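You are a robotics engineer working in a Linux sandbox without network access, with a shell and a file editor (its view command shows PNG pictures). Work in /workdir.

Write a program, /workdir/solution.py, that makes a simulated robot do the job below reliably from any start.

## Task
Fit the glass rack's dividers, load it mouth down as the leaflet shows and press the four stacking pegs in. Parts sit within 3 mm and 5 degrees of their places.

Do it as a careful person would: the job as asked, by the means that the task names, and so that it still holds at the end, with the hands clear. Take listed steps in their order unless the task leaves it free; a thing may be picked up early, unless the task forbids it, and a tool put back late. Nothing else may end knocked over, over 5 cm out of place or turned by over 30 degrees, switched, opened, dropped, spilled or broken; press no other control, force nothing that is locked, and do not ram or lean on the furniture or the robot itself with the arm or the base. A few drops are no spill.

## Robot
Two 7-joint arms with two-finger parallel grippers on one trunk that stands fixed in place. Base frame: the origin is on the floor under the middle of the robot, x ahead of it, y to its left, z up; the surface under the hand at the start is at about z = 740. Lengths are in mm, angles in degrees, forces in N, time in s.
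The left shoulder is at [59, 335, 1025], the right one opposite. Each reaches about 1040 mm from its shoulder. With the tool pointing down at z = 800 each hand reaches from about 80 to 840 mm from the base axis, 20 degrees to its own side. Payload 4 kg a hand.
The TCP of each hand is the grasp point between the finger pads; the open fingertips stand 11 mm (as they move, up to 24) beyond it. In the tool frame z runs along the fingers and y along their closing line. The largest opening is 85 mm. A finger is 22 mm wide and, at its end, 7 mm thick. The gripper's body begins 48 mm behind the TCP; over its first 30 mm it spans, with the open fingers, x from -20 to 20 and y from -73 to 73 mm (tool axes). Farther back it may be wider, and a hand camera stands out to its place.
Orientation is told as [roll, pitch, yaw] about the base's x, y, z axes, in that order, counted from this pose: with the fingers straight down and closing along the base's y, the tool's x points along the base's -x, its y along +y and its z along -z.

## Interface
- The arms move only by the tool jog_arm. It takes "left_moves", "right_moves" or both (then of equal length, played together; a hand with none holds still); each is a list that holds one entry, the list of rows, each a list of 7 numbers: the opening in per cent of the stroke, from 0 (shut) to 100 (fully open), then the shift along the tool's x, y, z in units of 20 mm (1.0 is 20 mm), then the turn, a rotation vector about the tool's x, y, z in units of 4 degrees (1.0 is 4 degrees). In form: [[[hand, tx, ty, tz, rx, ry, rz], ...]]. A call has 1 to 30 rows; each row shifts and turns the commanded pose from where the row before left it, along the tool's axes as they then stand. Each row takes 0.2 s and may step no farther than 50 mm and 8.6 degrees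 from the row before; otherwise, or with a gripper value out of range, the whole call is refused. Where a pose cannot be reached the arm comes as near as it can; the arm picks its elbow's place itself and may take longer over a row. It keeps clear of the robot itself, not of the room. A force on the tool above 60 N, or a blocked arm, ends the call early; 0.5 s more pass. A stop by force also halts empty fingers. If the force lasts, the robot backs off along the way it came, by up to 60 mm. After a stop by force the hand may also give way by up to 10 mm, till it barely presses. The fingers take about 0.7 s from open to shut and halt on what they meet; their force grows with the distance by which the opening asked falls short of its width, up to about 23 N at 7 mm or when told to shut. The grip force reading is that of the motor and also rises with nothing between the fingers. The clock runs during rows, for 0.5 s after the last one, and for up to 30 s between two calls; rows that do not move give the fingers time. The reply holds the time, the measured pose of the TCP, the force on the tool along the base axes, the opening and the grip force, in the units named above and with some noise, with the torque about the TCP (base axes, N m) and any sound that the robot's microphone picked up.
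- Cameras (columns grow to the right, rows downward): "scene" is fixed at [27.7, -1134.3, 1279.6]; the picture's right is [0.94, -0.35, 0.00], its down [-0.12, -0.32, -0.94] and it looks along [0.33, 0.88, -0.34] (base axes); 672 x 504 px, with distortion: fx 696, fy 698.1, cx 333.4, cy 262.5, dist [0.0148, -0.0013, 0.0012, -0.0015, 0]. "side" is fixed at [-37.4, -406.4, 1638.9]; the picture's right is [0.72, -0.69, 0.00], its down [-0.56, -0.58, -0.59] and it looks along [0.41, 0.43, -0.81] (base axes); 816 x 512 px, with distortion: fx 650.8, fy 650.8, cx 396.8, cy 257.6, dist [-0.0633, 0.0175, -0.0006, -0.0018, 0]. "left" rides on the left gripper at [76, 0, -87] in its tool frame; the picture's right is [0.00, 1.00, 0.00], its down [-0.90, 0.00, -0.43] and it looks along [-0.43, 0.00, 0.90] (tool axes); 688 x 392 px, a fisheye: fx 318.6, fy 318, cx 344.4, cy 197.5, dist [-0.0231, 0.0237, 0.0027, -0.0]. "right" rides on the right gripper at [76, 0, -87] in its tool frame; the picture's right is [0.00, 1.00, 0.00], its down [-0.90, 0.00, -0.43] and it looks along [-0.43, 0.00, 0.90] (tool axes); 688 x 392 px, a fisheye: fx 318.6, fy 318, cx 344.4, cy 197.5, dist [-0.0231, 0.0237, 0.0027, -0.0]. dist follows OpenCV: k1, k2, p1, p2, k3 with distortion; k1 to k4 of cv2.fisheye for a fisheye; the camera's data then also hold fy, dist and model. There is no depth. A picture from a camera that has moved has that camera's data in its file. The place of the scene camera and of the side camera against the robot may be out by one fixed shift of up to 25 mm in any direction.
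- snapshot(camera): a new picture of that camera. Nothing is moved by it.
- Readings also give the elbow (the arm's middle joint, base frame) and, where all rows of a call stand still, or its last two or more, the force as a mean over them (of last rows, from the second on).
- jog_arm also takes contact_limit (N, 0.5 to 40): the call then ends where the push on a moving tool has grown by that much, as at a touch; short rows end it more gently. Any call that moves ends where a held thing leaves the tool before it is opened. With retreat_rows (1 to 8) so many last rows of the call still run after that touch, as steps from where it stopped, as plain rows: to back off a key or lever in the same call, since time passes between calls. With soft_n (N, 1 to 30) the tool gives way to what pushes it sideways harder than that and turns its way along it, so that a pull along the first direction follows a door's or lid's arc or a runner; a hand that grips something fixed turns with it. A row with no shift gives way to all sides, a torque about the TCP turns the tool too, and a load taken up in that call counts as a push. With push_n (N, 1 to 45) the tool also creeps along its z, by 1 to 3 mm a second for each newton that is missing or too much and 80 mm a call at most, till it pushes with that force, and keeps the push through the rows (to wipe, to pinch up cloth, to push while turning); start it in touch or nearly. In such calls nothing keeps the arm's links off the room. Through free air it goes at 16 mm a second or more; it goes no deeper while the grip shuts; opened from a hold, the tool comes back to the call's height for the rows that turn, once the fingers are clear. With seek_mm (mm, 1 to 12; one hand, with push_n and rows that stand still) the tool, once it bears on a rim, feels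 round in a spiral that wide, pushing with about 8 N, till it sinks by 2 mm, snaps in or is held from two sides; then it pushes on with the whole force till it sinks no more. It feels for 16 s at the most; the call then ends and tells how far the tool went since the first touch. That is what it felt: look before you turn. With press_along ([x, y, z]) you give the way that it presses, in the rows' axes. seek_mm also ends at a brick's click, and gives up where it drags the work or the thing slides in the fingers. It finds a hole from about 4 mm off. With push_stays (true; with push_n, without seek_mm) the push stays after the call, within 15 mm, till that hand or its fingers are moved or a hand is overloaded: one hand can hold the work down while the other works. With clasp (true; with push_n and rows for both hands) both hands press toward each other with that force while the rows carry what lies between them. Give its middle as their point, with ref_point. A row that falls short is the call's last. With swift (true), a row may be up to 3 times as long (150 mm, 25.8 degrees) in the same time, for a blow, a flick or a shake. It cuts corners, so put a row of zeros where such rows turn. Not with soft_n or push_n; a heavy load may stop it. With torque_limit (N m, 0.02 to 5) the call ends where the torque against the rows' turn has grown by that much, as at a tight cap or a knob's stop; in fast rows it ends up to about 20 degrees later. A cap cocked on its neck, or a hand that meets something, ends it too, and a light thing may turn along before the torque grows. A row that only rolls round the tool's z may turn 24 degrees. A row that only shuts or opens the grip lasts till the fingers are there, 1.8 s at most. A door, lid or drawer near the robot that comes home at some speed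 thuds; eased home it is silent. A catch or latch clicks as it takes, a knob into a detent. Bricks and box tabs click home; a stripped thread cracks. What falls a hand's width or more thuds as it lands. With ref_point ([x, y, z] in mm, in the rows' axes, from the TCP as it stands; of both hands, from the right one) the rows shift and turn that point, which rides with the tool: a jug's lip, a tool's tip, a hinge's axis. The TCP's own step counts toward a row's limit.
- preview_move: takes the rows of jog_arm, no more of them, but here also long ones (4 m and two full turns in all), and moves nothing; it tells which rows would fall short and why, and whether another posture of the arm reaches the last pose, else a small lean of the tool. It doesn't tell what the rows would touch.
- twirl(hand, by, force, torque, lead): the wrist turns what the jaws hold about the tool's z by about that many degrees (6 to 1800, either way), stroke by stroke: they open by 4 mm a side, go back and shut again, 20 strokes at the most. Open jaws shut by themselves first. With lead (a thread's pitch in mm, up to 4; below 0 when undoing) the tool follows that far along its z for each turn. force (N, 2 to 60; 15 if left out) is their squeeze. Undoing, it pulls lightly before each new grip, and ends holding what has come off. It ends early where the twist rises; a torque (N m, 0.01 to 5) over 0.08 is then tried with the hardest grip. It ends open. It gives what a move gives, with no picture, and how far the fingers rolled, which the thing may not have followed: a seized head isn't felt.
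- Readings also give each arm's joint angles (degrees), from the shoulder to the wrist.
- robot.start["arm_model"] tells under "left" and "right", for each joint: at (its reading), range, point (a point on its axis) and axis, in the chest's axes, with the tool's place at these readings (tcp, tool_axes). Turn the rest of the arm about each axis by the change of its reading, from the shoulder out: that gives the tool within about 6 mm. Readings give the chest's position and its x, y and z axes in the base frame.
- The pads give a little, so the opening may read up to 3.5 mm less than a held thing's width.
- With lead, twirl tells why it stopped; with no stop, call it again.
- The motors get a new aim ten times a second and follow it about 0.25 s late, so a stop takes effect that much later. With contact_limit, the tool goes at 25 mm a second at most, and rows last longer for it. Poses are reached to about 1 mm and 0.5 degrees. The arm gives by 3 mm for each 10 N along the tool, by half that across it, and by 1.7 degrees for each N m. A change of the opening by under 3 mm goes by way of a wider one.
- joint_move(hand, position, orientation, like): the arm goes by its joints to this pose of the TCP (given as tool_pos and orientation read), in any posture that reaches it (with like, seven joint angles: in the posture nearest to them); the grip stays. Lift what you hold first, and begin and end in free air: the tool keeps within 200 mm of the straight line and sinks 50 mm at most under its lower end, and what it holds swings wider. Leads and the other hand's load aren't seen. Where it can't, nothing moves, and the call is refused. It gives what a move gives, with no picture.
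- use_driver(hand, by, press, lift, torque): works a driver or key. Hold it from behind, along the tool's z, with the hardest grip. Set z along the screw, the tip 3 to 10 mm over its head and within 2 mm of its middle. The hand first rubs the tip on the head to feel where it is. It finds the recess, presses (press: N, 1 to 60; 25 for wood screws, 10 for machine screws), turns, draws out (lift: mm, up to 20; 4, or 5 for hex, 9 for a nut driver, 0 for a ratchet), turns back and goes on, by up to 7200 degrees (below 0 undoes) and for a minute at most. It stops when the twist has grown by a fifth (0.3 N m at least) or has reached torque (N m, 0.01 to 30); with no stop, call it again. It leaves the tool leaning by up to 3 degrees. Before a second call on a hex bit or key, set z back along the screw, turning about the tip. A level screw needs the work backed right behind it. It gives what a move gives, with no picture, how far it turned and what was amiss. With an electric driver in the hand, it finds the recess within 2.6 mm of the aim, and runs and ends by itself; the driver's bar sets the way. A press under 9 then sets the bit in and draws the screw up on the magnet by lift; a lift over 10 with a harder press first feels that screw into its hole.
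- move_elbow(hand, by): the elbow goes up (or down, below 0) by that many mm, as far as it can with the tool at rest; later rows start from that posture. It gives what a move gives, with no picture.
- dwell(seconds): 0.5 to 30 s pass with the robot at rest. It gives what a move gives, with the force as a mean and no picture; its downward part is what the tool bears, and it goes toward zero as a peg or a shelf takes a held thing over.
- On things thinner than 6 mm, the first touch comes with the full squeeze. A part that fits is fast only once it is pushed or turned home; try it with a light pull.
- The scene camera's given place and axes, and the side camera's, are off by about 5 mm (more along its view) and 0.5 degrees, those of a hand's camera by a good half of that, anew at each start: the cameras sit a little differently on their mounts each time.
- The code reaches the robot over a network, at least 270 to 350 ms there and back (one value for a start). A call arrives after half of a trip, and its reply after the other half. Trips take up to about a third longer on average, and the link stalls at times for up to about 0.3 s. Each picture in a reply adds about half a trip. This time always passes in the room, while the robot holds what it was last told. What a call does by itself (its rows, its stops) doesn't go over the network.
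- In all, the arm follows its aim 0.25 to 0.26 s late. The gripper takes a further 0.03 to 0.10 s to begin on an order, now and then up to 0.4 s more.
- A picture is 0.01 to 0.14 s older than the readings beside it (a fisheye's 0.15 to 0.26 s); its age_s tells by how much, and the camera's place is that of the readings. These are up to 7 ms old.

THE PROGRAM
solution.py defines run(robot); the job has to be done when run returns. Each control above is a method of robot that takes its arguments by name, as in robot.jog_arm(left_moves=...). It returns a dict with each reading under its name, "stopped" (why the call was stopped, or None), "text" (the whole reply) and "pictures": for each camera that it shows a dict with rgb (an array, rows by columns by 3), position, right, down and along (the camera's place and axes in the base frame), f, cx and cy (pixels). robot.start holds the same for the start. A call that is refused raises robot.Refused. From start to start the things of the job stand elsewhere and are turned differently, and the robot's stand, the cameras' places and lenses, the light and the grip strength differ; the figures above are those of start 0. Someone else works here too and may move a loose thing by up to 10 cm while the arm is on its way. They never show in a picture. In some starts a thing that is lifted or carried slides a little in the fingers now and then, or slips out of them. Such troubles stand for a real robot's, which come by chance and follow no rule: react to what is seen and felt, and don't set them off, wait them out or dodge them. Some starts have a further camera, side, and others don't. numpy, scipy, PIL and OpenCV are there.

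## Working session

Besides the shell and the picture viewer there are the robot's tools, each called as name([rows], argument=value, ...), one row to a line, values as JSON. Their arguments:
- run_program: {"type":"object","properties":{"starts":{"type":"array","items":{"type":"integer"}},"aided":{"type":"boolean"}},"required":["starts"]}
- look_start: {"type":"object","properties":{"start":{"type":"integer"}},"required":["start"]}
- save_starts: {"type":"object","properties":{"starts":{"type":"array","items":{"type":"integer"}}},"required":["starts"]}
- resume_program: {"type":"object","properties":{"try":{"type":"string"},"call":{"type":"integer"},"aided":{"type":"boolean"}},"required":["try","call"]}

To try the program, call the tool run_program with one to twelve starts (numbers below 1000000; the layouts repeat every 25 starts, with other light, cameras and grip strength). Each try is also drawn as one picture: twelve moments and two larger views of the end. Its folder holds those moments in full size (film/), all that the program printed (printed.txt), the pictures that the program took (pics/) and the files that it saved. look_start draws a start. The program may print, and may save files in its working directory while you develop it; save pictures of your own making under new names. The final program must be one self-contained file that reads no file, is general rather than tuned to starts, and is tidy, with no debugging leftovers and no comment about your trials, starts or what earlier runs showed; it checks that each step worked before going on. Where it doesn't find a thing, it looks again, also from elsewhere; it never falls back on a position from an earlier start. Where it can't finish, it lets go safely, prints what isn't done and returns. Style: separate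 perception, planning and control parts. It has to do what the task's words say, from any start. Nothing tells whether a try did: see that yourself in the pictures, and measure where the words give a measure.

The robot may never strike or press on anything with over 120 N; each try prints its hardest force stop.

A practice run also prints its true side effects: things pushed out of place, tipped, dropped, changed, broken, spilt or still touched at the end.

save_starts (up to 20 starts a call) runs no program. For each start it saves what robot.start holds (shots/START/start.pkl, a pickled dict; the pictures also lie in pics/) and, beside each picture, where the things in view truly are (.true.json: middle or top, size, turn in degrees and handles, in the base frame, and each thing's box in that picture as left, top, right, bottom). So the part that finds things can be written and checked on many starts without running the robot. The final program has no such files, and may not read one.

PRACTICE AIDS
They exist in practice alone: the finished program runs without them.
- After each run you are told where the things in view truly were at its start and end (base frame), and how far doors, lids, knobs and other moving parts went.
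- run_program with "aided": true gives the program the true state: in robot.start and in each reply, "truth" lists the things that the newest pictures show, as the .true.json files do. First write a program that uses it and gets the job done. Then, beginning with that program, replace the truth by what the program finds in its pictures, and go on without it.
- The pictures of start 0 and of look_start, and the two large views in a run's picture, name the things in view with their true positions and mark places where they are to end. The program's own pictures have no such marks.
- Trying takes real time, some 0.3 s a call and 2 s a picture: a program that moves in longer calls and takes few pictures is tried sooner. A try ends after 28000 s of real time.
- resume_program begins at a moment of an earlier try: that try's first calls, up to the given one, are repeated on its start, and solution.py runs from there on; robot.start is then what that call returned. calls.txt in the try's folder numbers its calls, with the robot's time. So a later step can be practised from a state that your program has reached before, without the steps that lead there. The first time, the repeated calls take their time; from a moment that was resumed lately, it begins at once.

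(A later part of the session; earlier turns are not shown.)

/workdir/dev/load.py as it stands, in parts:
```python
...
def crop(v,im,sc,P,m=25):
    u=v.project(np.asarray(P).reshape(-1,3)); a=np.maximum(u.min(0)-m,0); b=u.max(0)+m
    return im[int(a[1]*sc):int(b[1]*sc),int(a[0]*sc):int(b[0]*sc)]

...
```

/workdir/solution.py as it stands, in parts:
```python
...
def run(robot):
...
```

View /tmp/m/endb0.png

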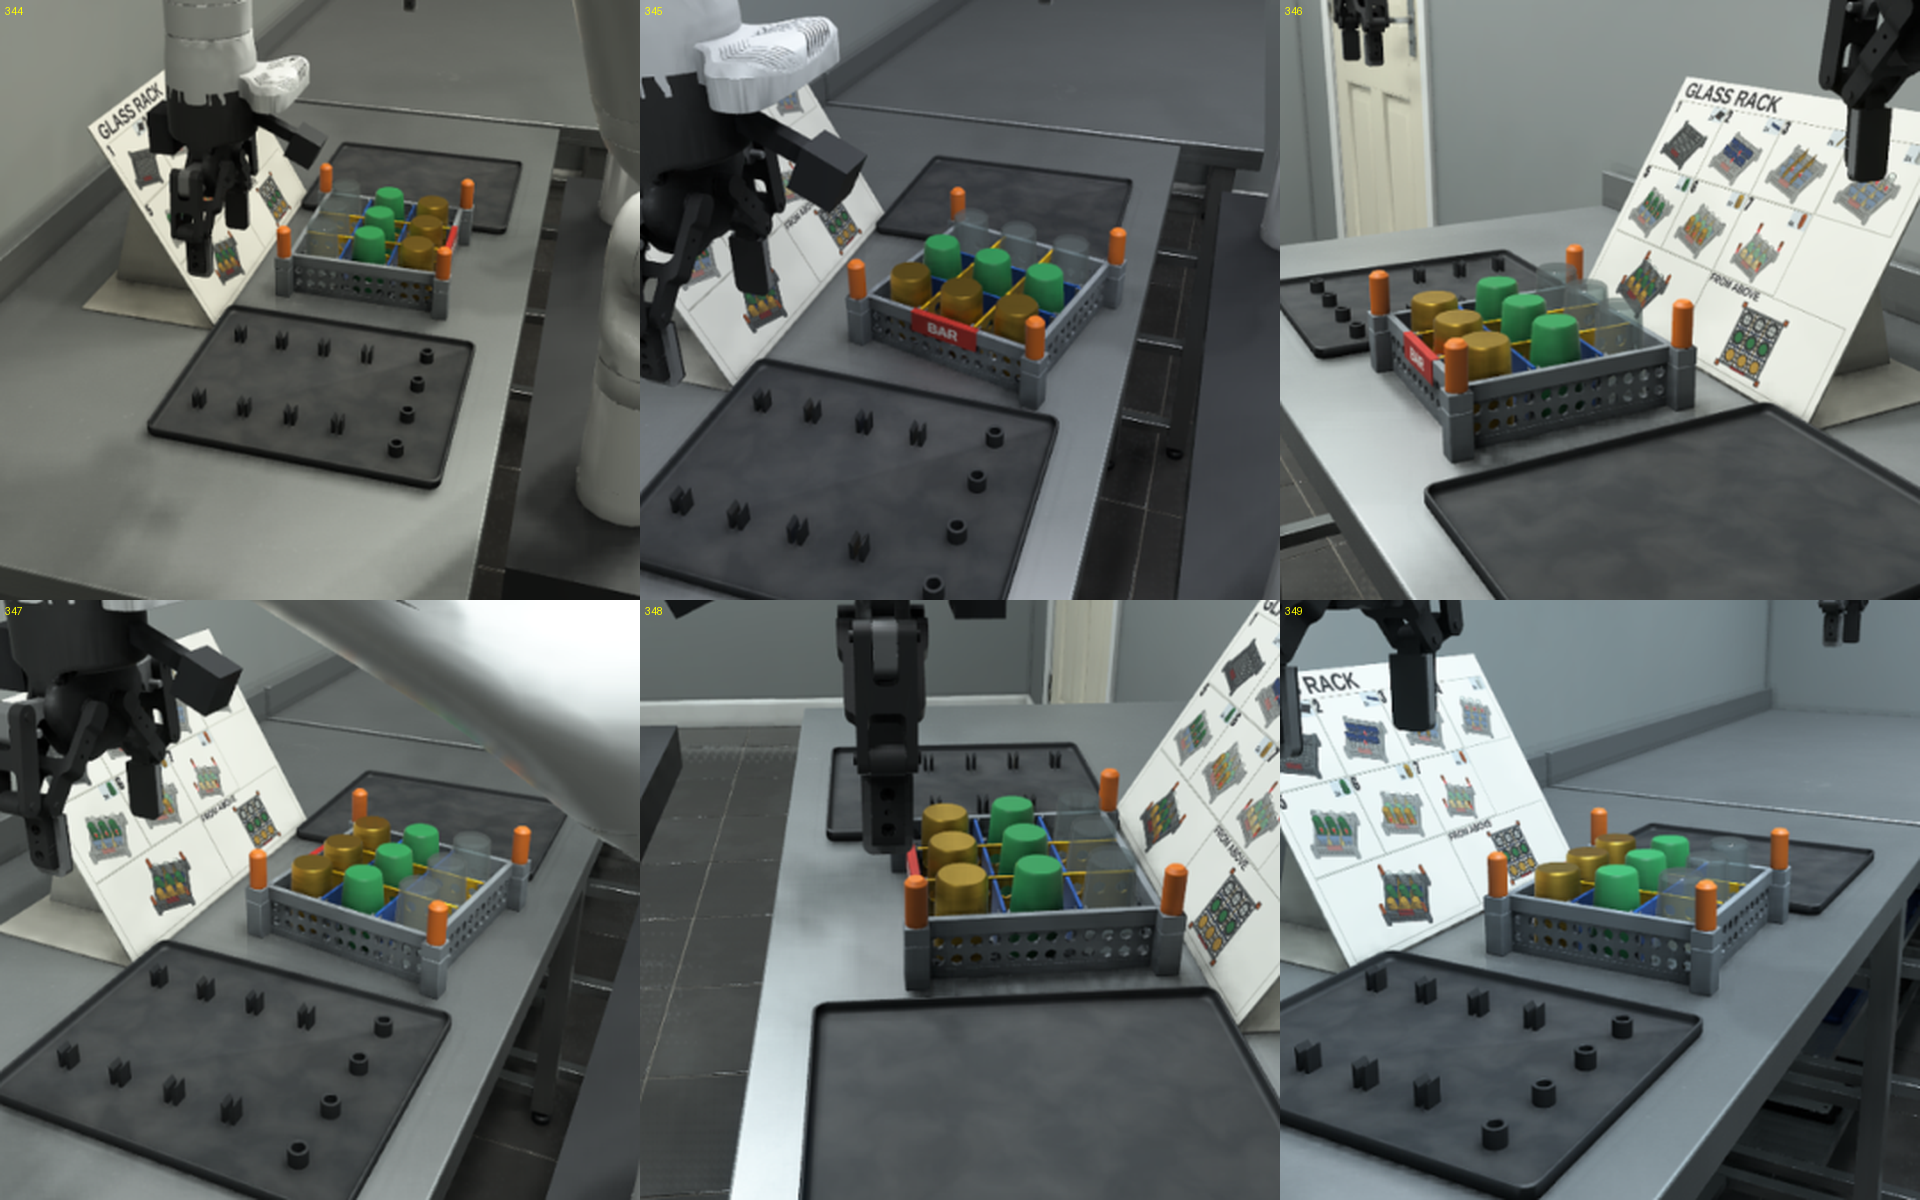

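View /tmp/m/endb1.png

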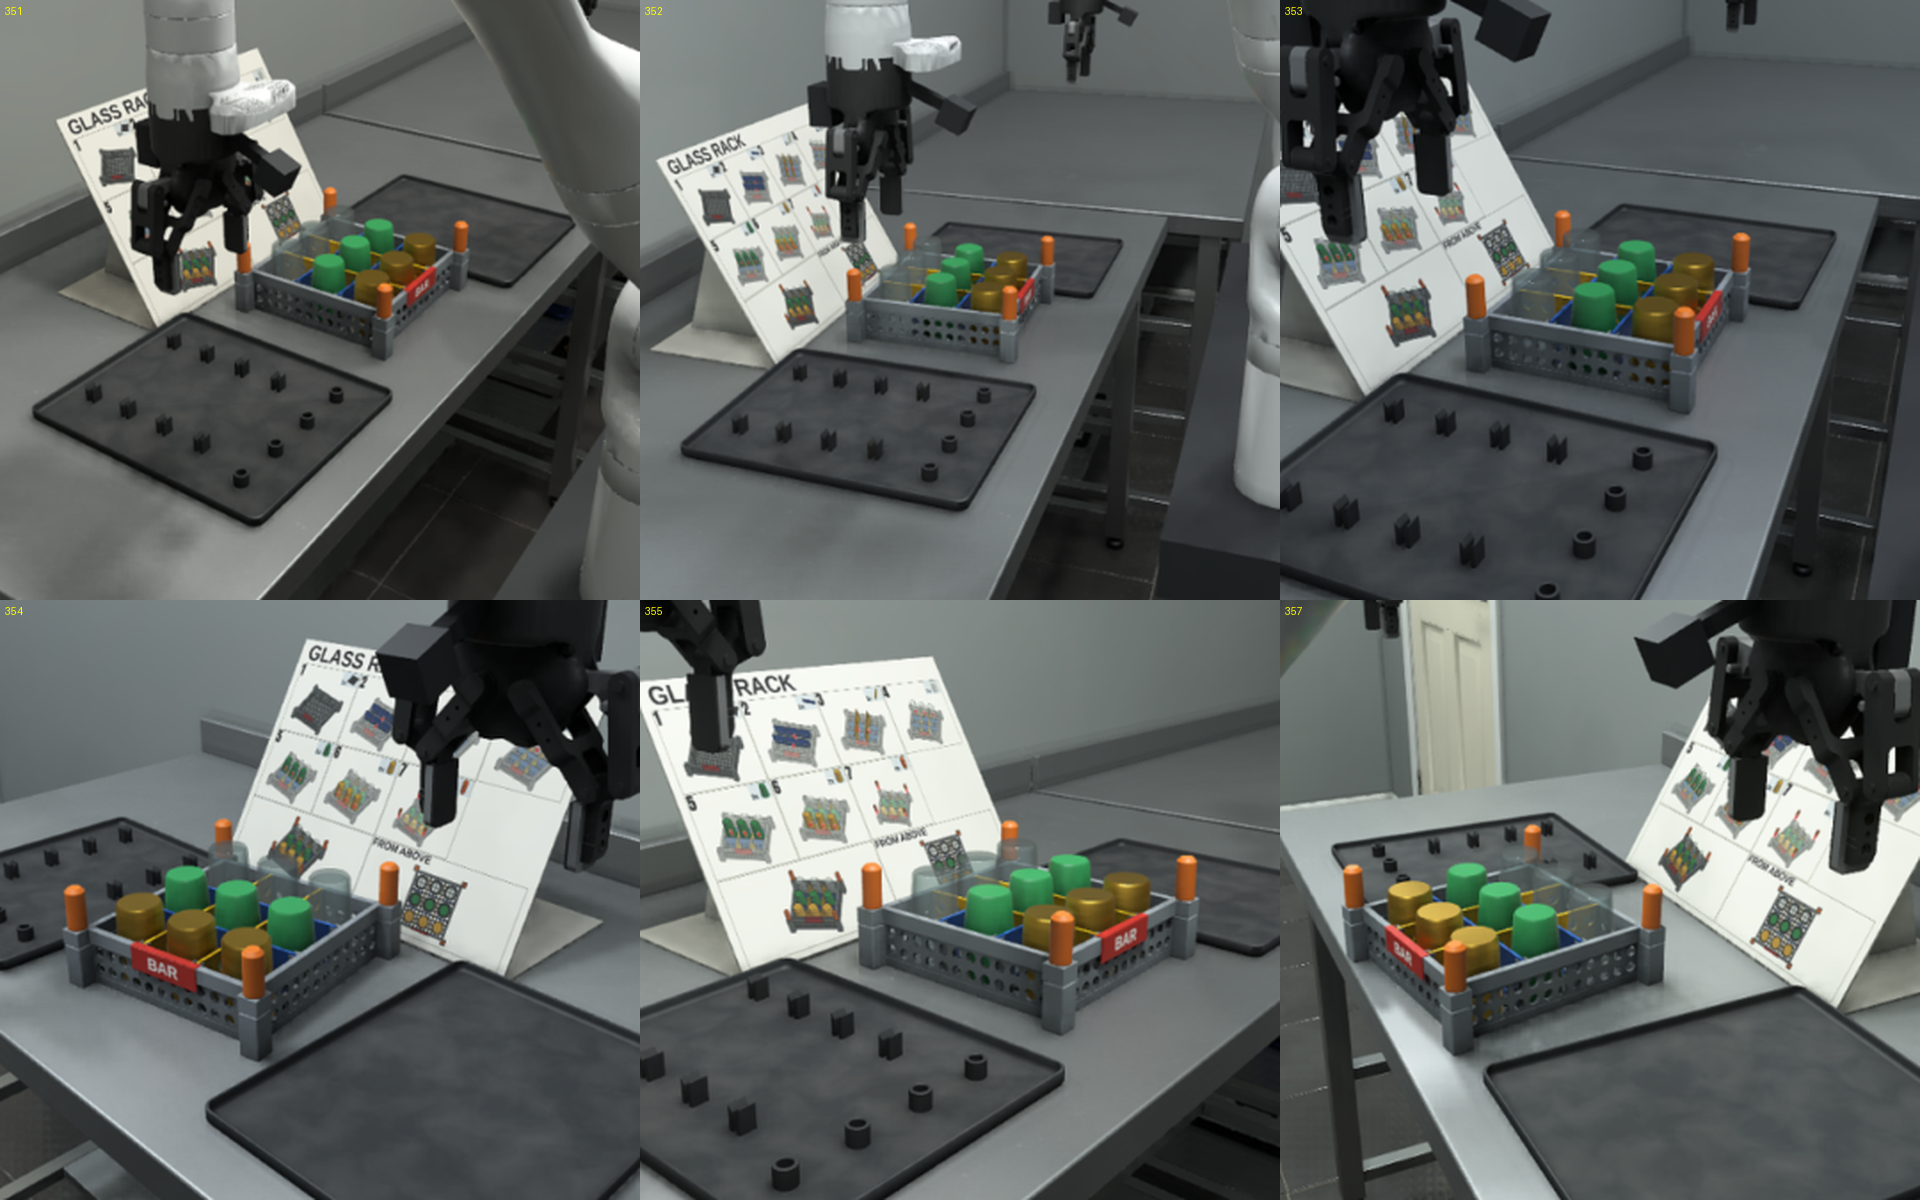

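```bash
cd /workdir; python3 - <<'E'
from PIL import Image
import glob
fs=sorted(glob.glob('runs/045_start348/pics/*.png'))[-4:]
print(fs)
M=Image.new('RGB',(1376,784))
for i,f in enumerate(fs): M.paste(Image.open(f).convert('RGB'),(688*(i%2),392*(i//2)))
M.save('/tmp/m/348.png')
E
sed -n 1,75p solution.py; echo ...; grep -n "open(\|truth\|pickle\|imwrite\|\.save\|DEBUG\|^import\|^from\|print(" solution.py; grep -n "^# \|^class \|^def run" solution.py; tail -60 solution.py; for d in runs/044_start* runs/045_start*; do echo -n "$(basename $d):$(wc -l < $d/calls.txt) "; done; awk '{print $4}' runs/045_start345/calls.txt | sort | uniq -c; awk 'NF>4' runs/04[45]_start*/calls.txt | head
```

```text
['runs/045_start348/pics/552_left.png', 'runs/045_start348/pics/553_right.png', 'runs/045_start348/pics/556_left.png', 'runs/045_start348/pics/562_right.png']
"""Fit a glass rack's dividers, load its glasses mouth down and press its stacking pegs in.

Lengths are in mm and angles in degrees, in the robot's base frame unless a name says otherwise.
The file has four parts: what is known of the parts and the hand, perception, planning, control.
"""
import itertools
from contextlib import suppress
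from dataclasses import dataclass
from functools import cached_property, lru_cache

import cv2
import numpy as np
from scipy.optimize import least_squares
from scipy.spatial.distance import cdist
from scipy.spatial.transform import Rotation

# ======================================================================================
# The parts, the hand and small geometric helpers
# ======================================================================================

TABLE = 740.0
TRAY = 4.0
TRAY_RIM = 13.0
TRAY_HALF = (165.0, 135.0)
TRAY_SLOTS = (-40.0, 15.0, 70.0, 125.0)
CLIP_TOP = 25.0

# The rack's own frame: the origin is under its middle, x points away from the red tag, z up.
RACK_INNER = 97.7
RACK_OUTER = 104.2
RACK_FLOOR = 6.0
RACK_WALL = 60.1
RACK_TOP = 60.3
RACK_HALF = 118.2
POST = 108.0
POST_HOLE = 5.1
GUIDE = 33.0
CELL = 66.0
TAG_HALF = 40.0

DIVIDER_HALF = 96.5
DIVIDER_THICK = 3.2
DIVIDER_HEIGHT = 54.0
DIVIDER_CHAMFER = 2.8
DIVIDER_HOLES = np.arange(-4, 5) * 21.3
DIVIDER_HOLE_ROW = {"blue": 15.5, "yellow": 38.5}

# Outlines of the round parts as (height over the lower end, radius); glasses stand mouth down.
OUTLINE = {
    "clear": ((0.0, 26.1), (84.0, 21.0), (88.0, 19.0)),
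    "green": ((0.0, 26.6), (78.2, 20.5), (82.3, 18.7)),
    "brass": ((0.0, 24.0), (72.5, 21.8), (76.0, 20.6)),
    "peg": ((0.0, 3.6), (1.5, 4.8), (14.0, 4.8), (14.0, 9.5), (50.5, 9.5), (55.0, 6.3)),
}
PIN = 14.0

# The leaflet's page: x to the reader's right from its middle, y up its slope from the table.
PAGE_HALF = 210.0
PAGE_FOOT, PAGE_TOP = 8.0, 307.0
PAGE_SLOPE = 60.0
PAGE_PLAN = (100.2, 51.0)
PAGE_CELL = 19.3

GLASSES = ("clear", "green", "brass")
DIVIDERS = ("blue", "yellow")
COUNT = {"blue": 2, "yellow": 2, "clear": 3, "green": 3, "brass": 3, "peg": 4}
NAMES = {"blue": "blue divider", "yellow": "yellow divider", "clear": "tasting glass",
         "green": "green beaker", "brass": "brass measure", "peg": "stacking peg"}
HUES = {"peg": (10, 28), "brass": (36, 60), "yellow": (36, 60), "green": (125, 155), "blue": (210, 232), "clear": None}

EX, EY, EZ = np.eye(3)
TOOL_DOWN = np.diag([-1.0, 1.0, -1.0])
CAMERA_ON_TOOL = np.array([76.0, 0.0, -87.0])
STROKE = 85.0

...
6:import itertools
7:from contextlib import suppress
8:from dataclasses import dataclass
9:from functools import cached_property, lru_cache
11:import cv2
12:import numpy as np
13:from scipy.optimize import least_squares
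14:from scipy.spatial.distance import cdist
15:from scipy.spatial.transform import Rotation
2708:        print(f"Stopped: {setback}.")
2713:            print(f"Not done: {missing} of {count} of the kind '{NAMES[kind]}' not seen in place.")
17:# ======================================================================================
18:# The parts, the hand and small geometric helpers
19:# ======================================================================================
28:# The rack's own frame: the origin is under its middle, x points away from the red tag, z up.
48:# Outlines of the round parts as (height over the lower end, radius); glasses stand mouth down.
57:# The leaflet's page: x to the reader's right from its middle, y up its slope from the table.
119:class Pose:
151:class Part:
203:class Block:
217:class Leaflet:
346:# ======================================================================================
347:# Perception
348:# ======================================================================================
350:# The share of a model's edges that has to lie on the picture's.
361:class View:
507:# ---- The rack
677:# ---- The trays
701:# ---- Dividers, glasses and pegs
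1092:# ---- The leaflet
1161:# ---- What is known of the scene
1167:class Place:
1204:class Scene:
1339:# ======================================================================================
1340:# Planning
1341:# ======================================================================================
1503:def run_up(tool, way, part):
1522:class Fetch:
1537:class Planner:
1863:# ======================================================================================
1864:# Control
1865:# ======================================================================================
1874:class Setback(Exception):
1878:class Arm:
2060:class Load:
2080:class Job:
2703:def run(robot):
            return True
        kind = self.load.kind if self.load else empty[0].kind
        places = [place for place in empty if place.kind == kind]
        targets = [self.scene.rack @ place.pose for place in places]
        if not self.load:
            self.fetch(kind, targets)
        load = self.load
        if self.is_fast():
            return self.leave_at(places[np.argmin([load.part.distance(target.p) for target in targets])])
        if kind not in DIVIDERS and (load.doubts > 1 or (load.awkward and not any(taking_grips(kind, load.in_hand)))):
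            self.put_down(targets)
            return False
        if load.awkward:
            self.hand_over()
        return self.put_in(places)

    def final_check(self):
        middle = self.scene.rack.p + RACK_WALL * EZ
        views = [self.look_at(middle + 60 * SIDES[arm.side] * EY, 280.0, arm) for arm in self.arms.values()]
        self.inspect(views, self.scene.places)
        return True

    def do(self):
        self.attempt(self.survey, 4)
        places = self.scene.places
        for _ in range(4):
            while not all(place.filled for place in places):
                self.attempt(self.fill_next, 12)
            self.attempt(self.final_check, 3)
            if all(place.filled for place in places):
                break

    def stand_clear(self):
        """Puts down what is still held and takes both hands away."""
        if self.load and self.load.kind not in DIVIDERS:
            with suppress(Setback):
                self.put_down([])
        if self.load:
            with suppress(Setback):
                height = self.load.part.surface()[:, 2].min() - TABLE
                self.load.arm.feel_to(raised(self.load.arm.pose, -height), 2.5, np.inf)
                self.let_go()
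        with suppress(Setback):
            self.recover()
        for arm in self.arms.values():
            with suppress(Setback):
                self.park(arm)


def run(robot):
    job = Job(robot)
    try:
        job.do()
    except Setback as setback:
        print(f"Stopped: {setback}.")
    job.stand_clear()
    for kind, count in COUNT.items():
        missing = count - sum(place.kind == kind and place.done for place in job.scene.places)
        if missing:
            print(f"Not done: {missing} of {count} of the kind '{NAMES[kind]}' not seen in place.")
044_start333:516 044_start334:542 044_start336:526 044_start337:478 044_start338:489 044_start339:533 044_start340:646 044_start341:509 044_start342:543 044_start368:619 044_start375:536 044_start385:569 045_start344:535 045_start345:652 045_start346:519 045_start347:559 045_start348:513 045_start349:511 045_start351:511 045_start352:514 045_start353:508 045_start354:562 045_start355:616 045_start357:572     336 jog_arm
      9 joint_move
    156 preview_move
    151 snapshot
```

View /tmp/m/348.png

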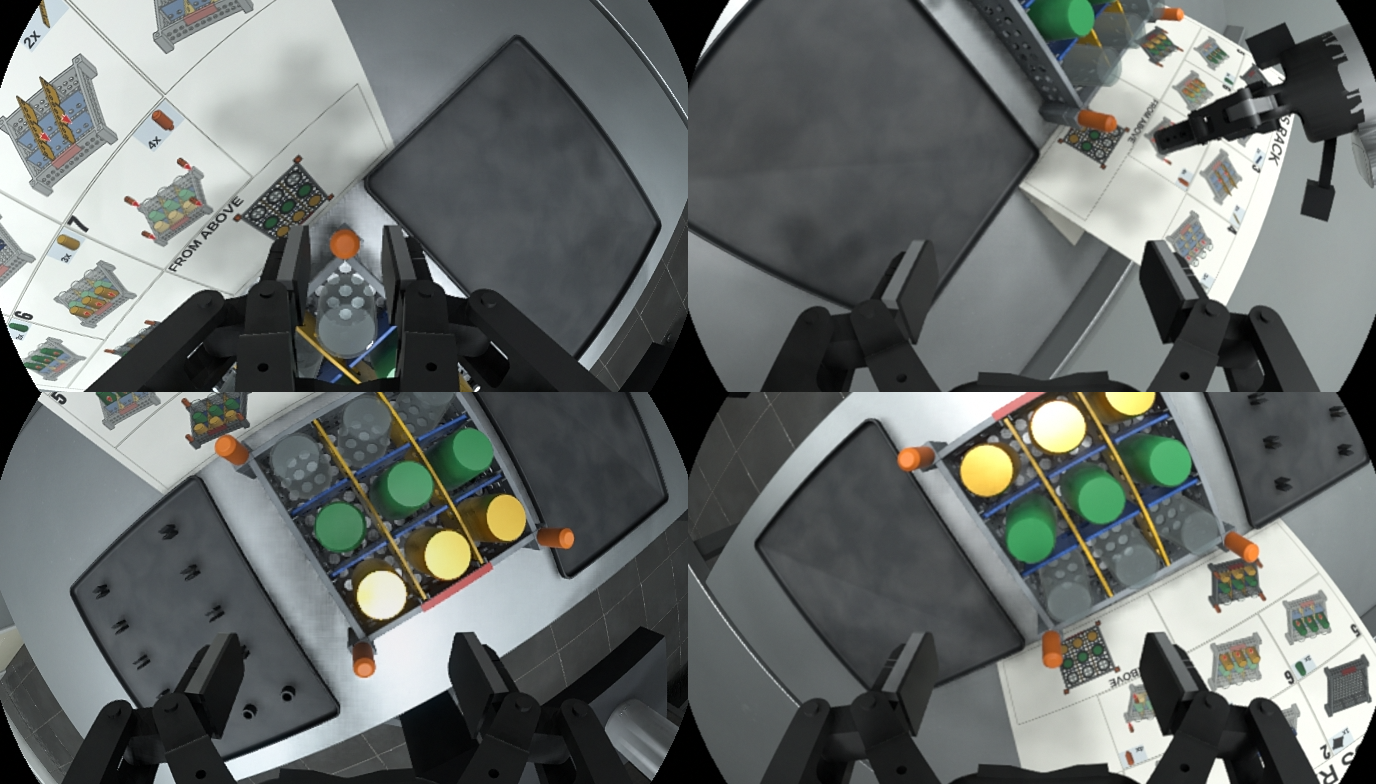

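```bash
cd /workdir; python3 - <<'E'
from PIL import Image, ImageDraw
import glob, os
for r in ['045_start345','044_start340','044_start368','045_start355']:
    fs=sorted(glob.glob(f'runs/{r}/pics/*.png'))
    fs=[f for f in fs if 'left' in f or 'right' in f]
    n=len(fs); cols=12; w,h=166,95
    M=Image.new('RGB',(cols*w,((n+cols-1)//cols)*h))
    for i,f in enumerate(fs):
        im=Image.open(f).convert('RGB').crop((120,100,570,360)).resize((w,h),Image.LANCZOS)
        ImageDraw.Draw(im).text((2,2),os.path.basename(f)[:5],fill=(255,0,0))
        M.paste(im,(w*(i%cols),h*(i//cols)))
    M.save(f'/tmp/m/sheet_{r[-3:]}.png'); print(r,n,M.size)
E
for d in runs/044_start* runs/045_start*; do echo -n "$(basename $d):$(grep -c snapshot $d/calls.txt) "; done
```

```text
045_start345 153 (1992, 1235)
044_start340 153 (1992, 1235)
044_start368 149 (1992, 1235)
045_start355 138 (1992, 1140)
044_start333:125 044_start334:128 044_start336:127 044_start337:122 044_start338:122 044_start339:134 044_start340:151 044_start341:122 044_start342:122 044_start368:147 044_start375:130 044_start385:131 045_start344:122 045_start345:151 045_start346:122 045_start347:133 045_start348:123 045_start349:122 045_start351:122 045_start352:123 045_start353:123 045_start354:133 045_start355:136 045_start357:137 
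```

View /tmp/m/sheet_345.png

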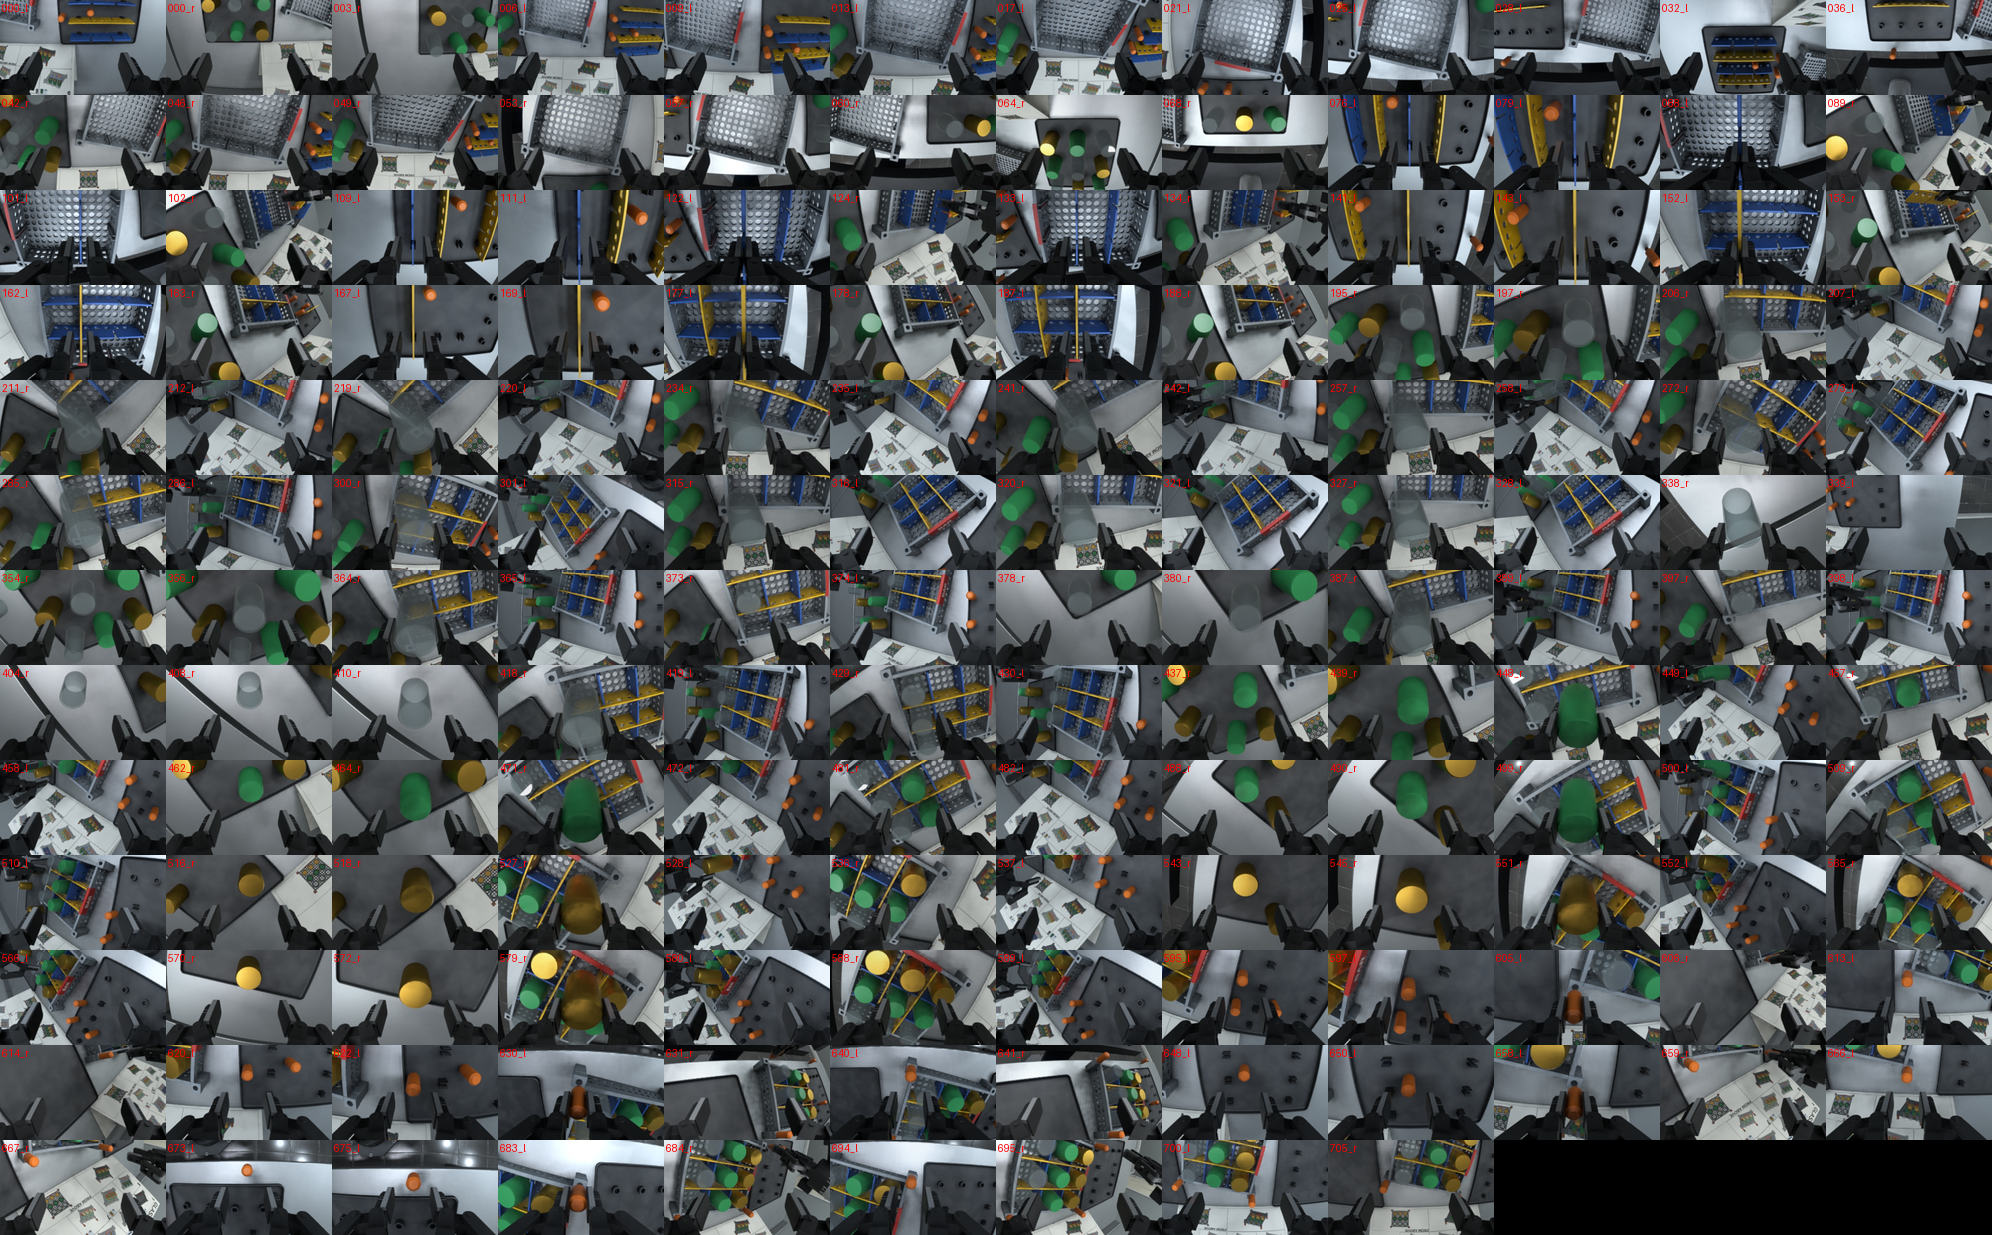

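View /tmp/m/sheet_340.png

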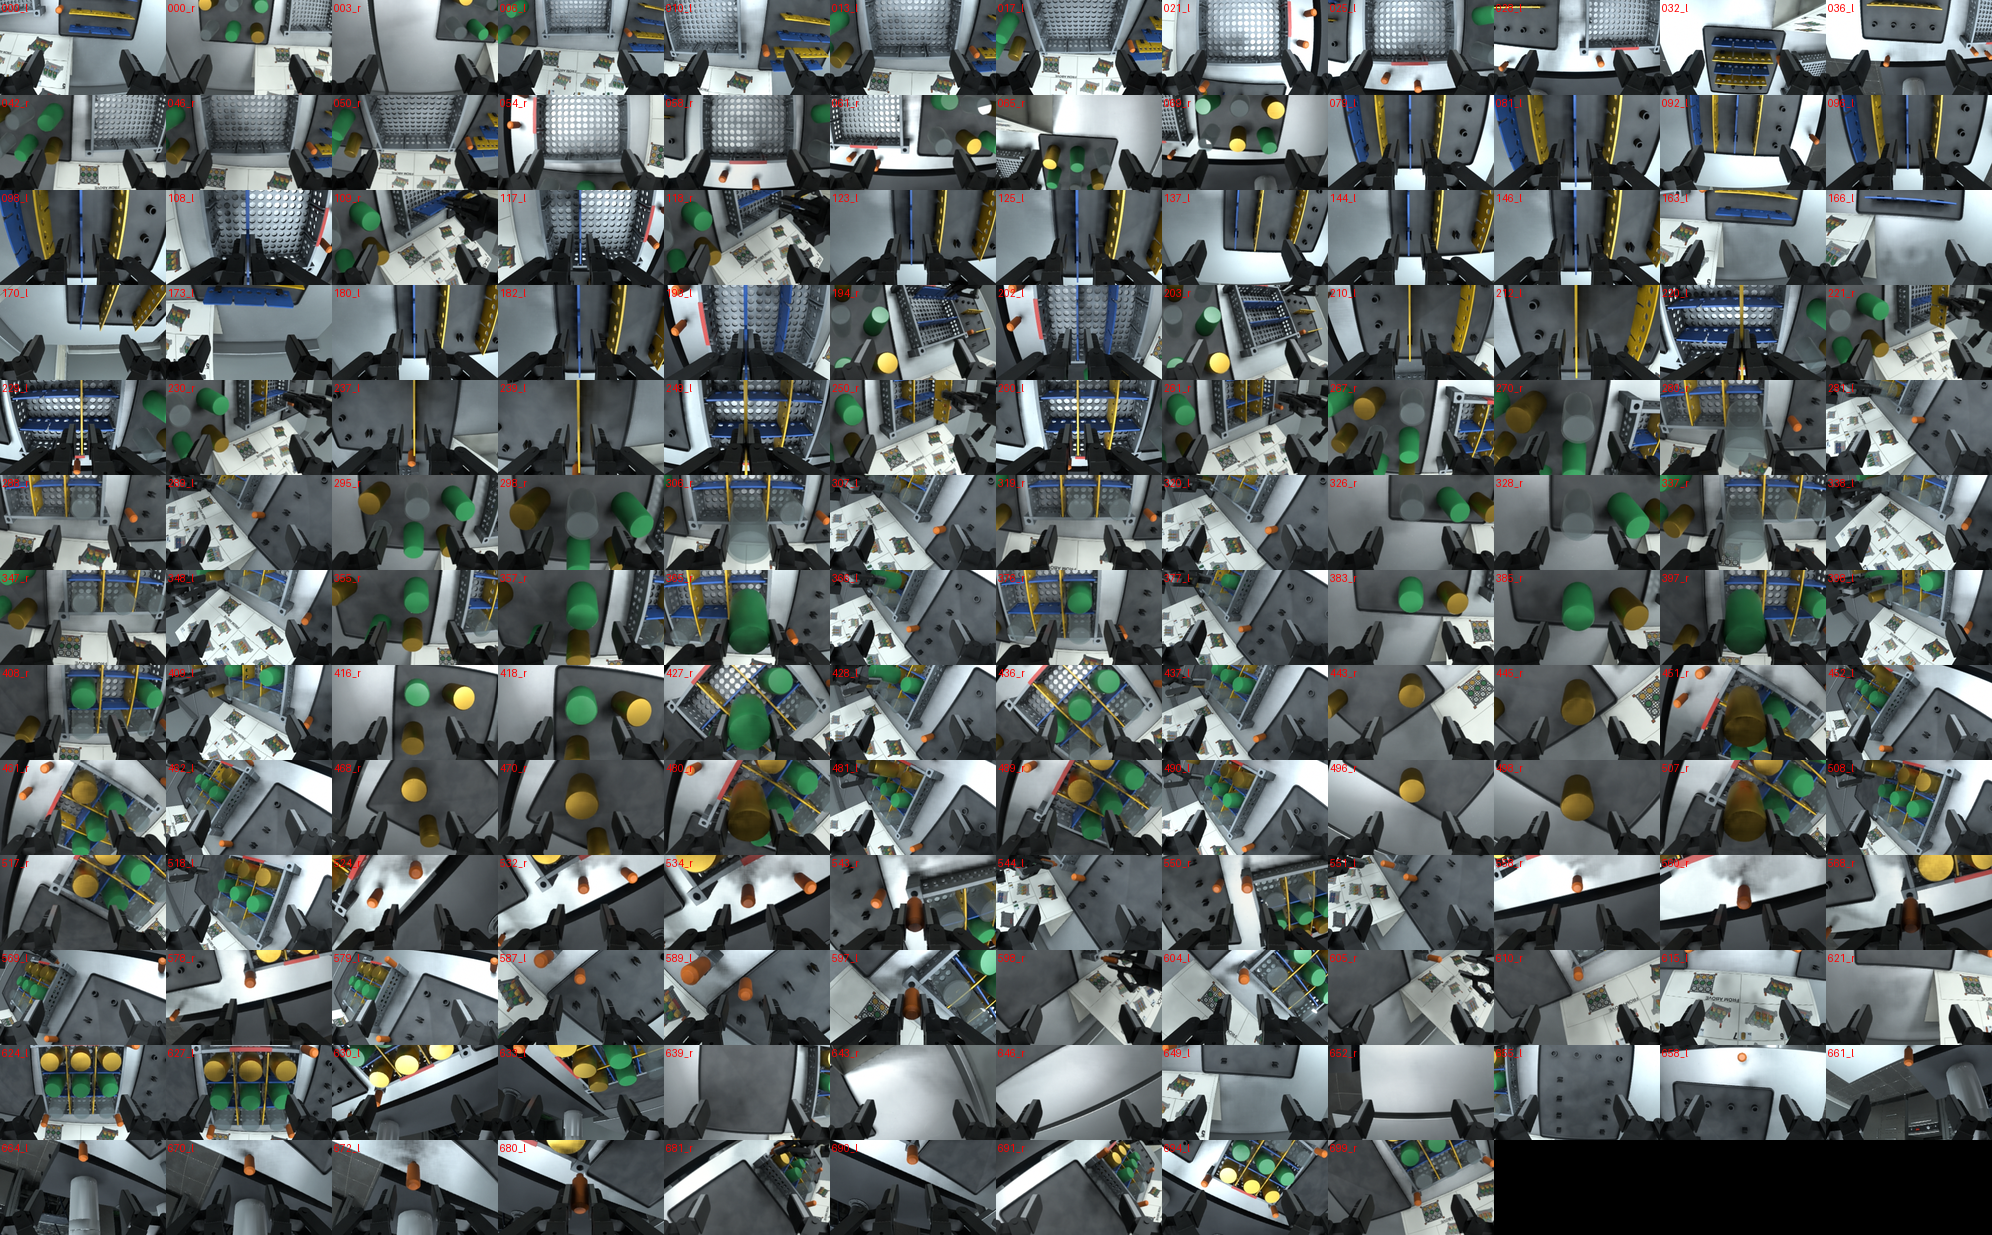

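run_program(starts=[356])

```text
start 356: the program ran to its end; ended at 881 s after 527 calls; force stops 0; side effects: none; picture: runs/046_start356/film.png
truly, at the start (base frame, mm): 
truly, at the end (base frame, mm): glass rack middle [521.0, 40.0, 770.0], turned -91.0 degrees; blue divider middle [488.0, 40.0, 773.0], turned -91.0 degrees; yellow divider middle [521.0, 6.0, 773.0], turned -1.0 degrees; blue divider middle [554.0, 39.0, 773.0], turned -91.0 degrees; yellow divider middle [521.0, 72.0, 773.0], turned -1.0 degrees; brass measure middle [455.0, 107.0, 784.0], turned 90.0 degrees; brass measure middle [454.0, -26.0, 784.0], turned 89.0 degrees; brass measure middle [455.0, 40.0, 784.0], turned 92.0 degrees; green beaker middle [521.0, 40.0, 787.0], turned 89.0 degrees; green beaker middle [522.0, 105.0, 787.0], turned 89.0 degrees; green beaker middle [521.0, -26.0, 787.0], turned 89.0 degrees; tasting glass middle [587.0, 39.0, 790.0], turned 29.0 degrees; tasting glass middle [585.0, -27.0, 790.0], turned 89.0 degrees; tasting glass middle [588.0, 105.0, 790.0], turned 93.0 degrees; stacking peg middle [631.0, 146.0, 815.0], turned 137.0 degrees; stacking peg middle [412.0, -67.0, 815.0], turned -60.0 degrees
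```

```bash
cd /workdir; python3 - <<'E'
from PIL import Image, ImageDraw
import glob, os
def sheet(run,nums,out,cols=3):
    fs=[glob.glob(f'runs/{run}/pics/{n:03d}_*.png')[0] for n in nums]
    M=Image.new('RGB',(688*cols,392*((len(fs)+cols-1)//cols)))
    for i,f in enumerate(fs):
        im=Image.open(f).convert('RGB'); ImageDraw.Draw(im).text((80,4),run[-3:]+' '+os.path.basename(f),fill=(255,0,0))
        M.paste(im,(688*(i%cols),392*(i//cols)))
    M.save(out)
sheet('045_start345',[197,206,211,219,234,272,285,327,338],'/tmp/m/345.png')
sheet('044_start340',[81,92,125,137,146,163],'/tmp/m/340.png')
E
grep -n "def put_in" -A75 solution.py | head -130
```

```text
2562:    def put_in(self, places):
2563-        scene, arm, kind = self.scene, self.load.arm, self.load.kind
2564-        place, seat = self.bring(places)
2565-        seat = scene.rack @ seat
2566-        if kind == "peg":
2567-            entered = self.press_in(place, seat)
2568-        else:
2569-            entered = self.lower_divider(seat) if kind in DIVIDERS else self.lower_glass(seat)
2570-        if entered or self.is_fast():
2571-            return self.leave_at(place)
2572-        self.go(arm, raised(self.load.tool_for(seat), entry_height(kind) + 25), step=10.0)
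2573-        self.load.doubts += 1
2574-        self.sight()
2575-        raise Setback(f"the {NAMES[kind]} met something on its way in")
2576-
2577-    # ---- Checking
2578-
2579-    def closer_look(self, place):
2580-        """Measures the part at a place from two more sides."""
2581-        scene = self.scene
2582-        part, views = Part(place.kind, scene.rack @ place.pose), []
2583-        for arm in self.arms.values():
2584-            self.post_lookout(arm, part, [])
2585-            views.append(arm.look())
2586-        with suppress(Setback):
2587-            views.append(self.look_at(part.middle, 220.0))
2588-        scene.follow_rack(views)
2589-        return scene.measure(views, place)
2590-
2591-    def push_home(self, part):
2592-        """Presses on a peg or on a divider's higher half with the shut fingertips; tells whether it could."""
2593-        tops = part.pose.apply([[x, 0, part.height] for x in ((-60, 60) if part.kind in DIVIDERS else (0,))])
2594-        for side, tool in self.planner.pushes(part, tops[tops[:, 2].argmax()]):
2595-            arm = self.arms[side]
2596-            self.park(arm.other)
2597-            if arm.can_pass([raised(tool, 40), tool]):
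2598-                arm.asked = 0
2599-                self.travel(arm, raised(tool, 40))
2600-                self.go(arm, raised(tool, 6), step=15.0)
2601-                arm.settle(raised(tool, 6), within=1.0)
2602-                arm.feel_to(raised(tool, -8), 3.0, 14.0)
2603-                arm.press(PEG_PUSH + 8, PIN)
2604-                self.go(arm, raised(tool, HIGH_HOVER), step=20.0)
2605-                return True
2606-        return False
2607-
2608-    def inspect(self, views, places):
2609-        """Measures the parts at these places and pushes home what stands proud. What sits amiss counts as loose."""
2610-        scene = self.scene
2611-        scene.follow_rack(views)
2612-        for place, part in [(place, scene.measure(views, place)) for place in places]:
2613-            if not place.holds(part):
2614-                part = self.closer_look(place)
2615-            for _ in range(2):
2616-                if not place.holds(part) and place.stands_proud(part):
2617-                    place.pressed |= self.push_home(Part(part.kind, scene.rack @ part.pose))
2618-                    part = self.closer_look(place)
2619-            stuck = place.kind == "peg" and place.stands_proud(part)
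2620-            place.filled = part.pose if place.holds(part) or stuck else None
2621-            if not place.filled and part.fit > FAINT_FIT:
2622-                scene.loose.append(Part(part.kind, scene.rack @ part.pose, part.fit))
2623-
2624-    # ---- The whole job
2625-
2626-    def recover(self):
2627-        """Lifts the empty hands clear after a setback, opening fingers that are shut or wedged on something."""
2628-        for arm in self.arms.values():
2629-            if not self.carries(arm) and arm.pose.p[2] < TABLE + 130:
2630-                if arm.asked == 0 or arm.opening > arm.asked + 1.5:
2631-                    arm.grip(arm.opening + 10)
2632-                arm.move(raised(arm.pose, min(HIGH_HOVER, TABLE + 160 - arm.pose.p[2])), step=20.0)
2633-
2634-    def attempt(self, step, tries):
2635-        """Repeats a step until it tells that it has worked; after more than one setback the arms start afresh."""
2636-        reasons = []
2637-        for _ in range(tries):
```

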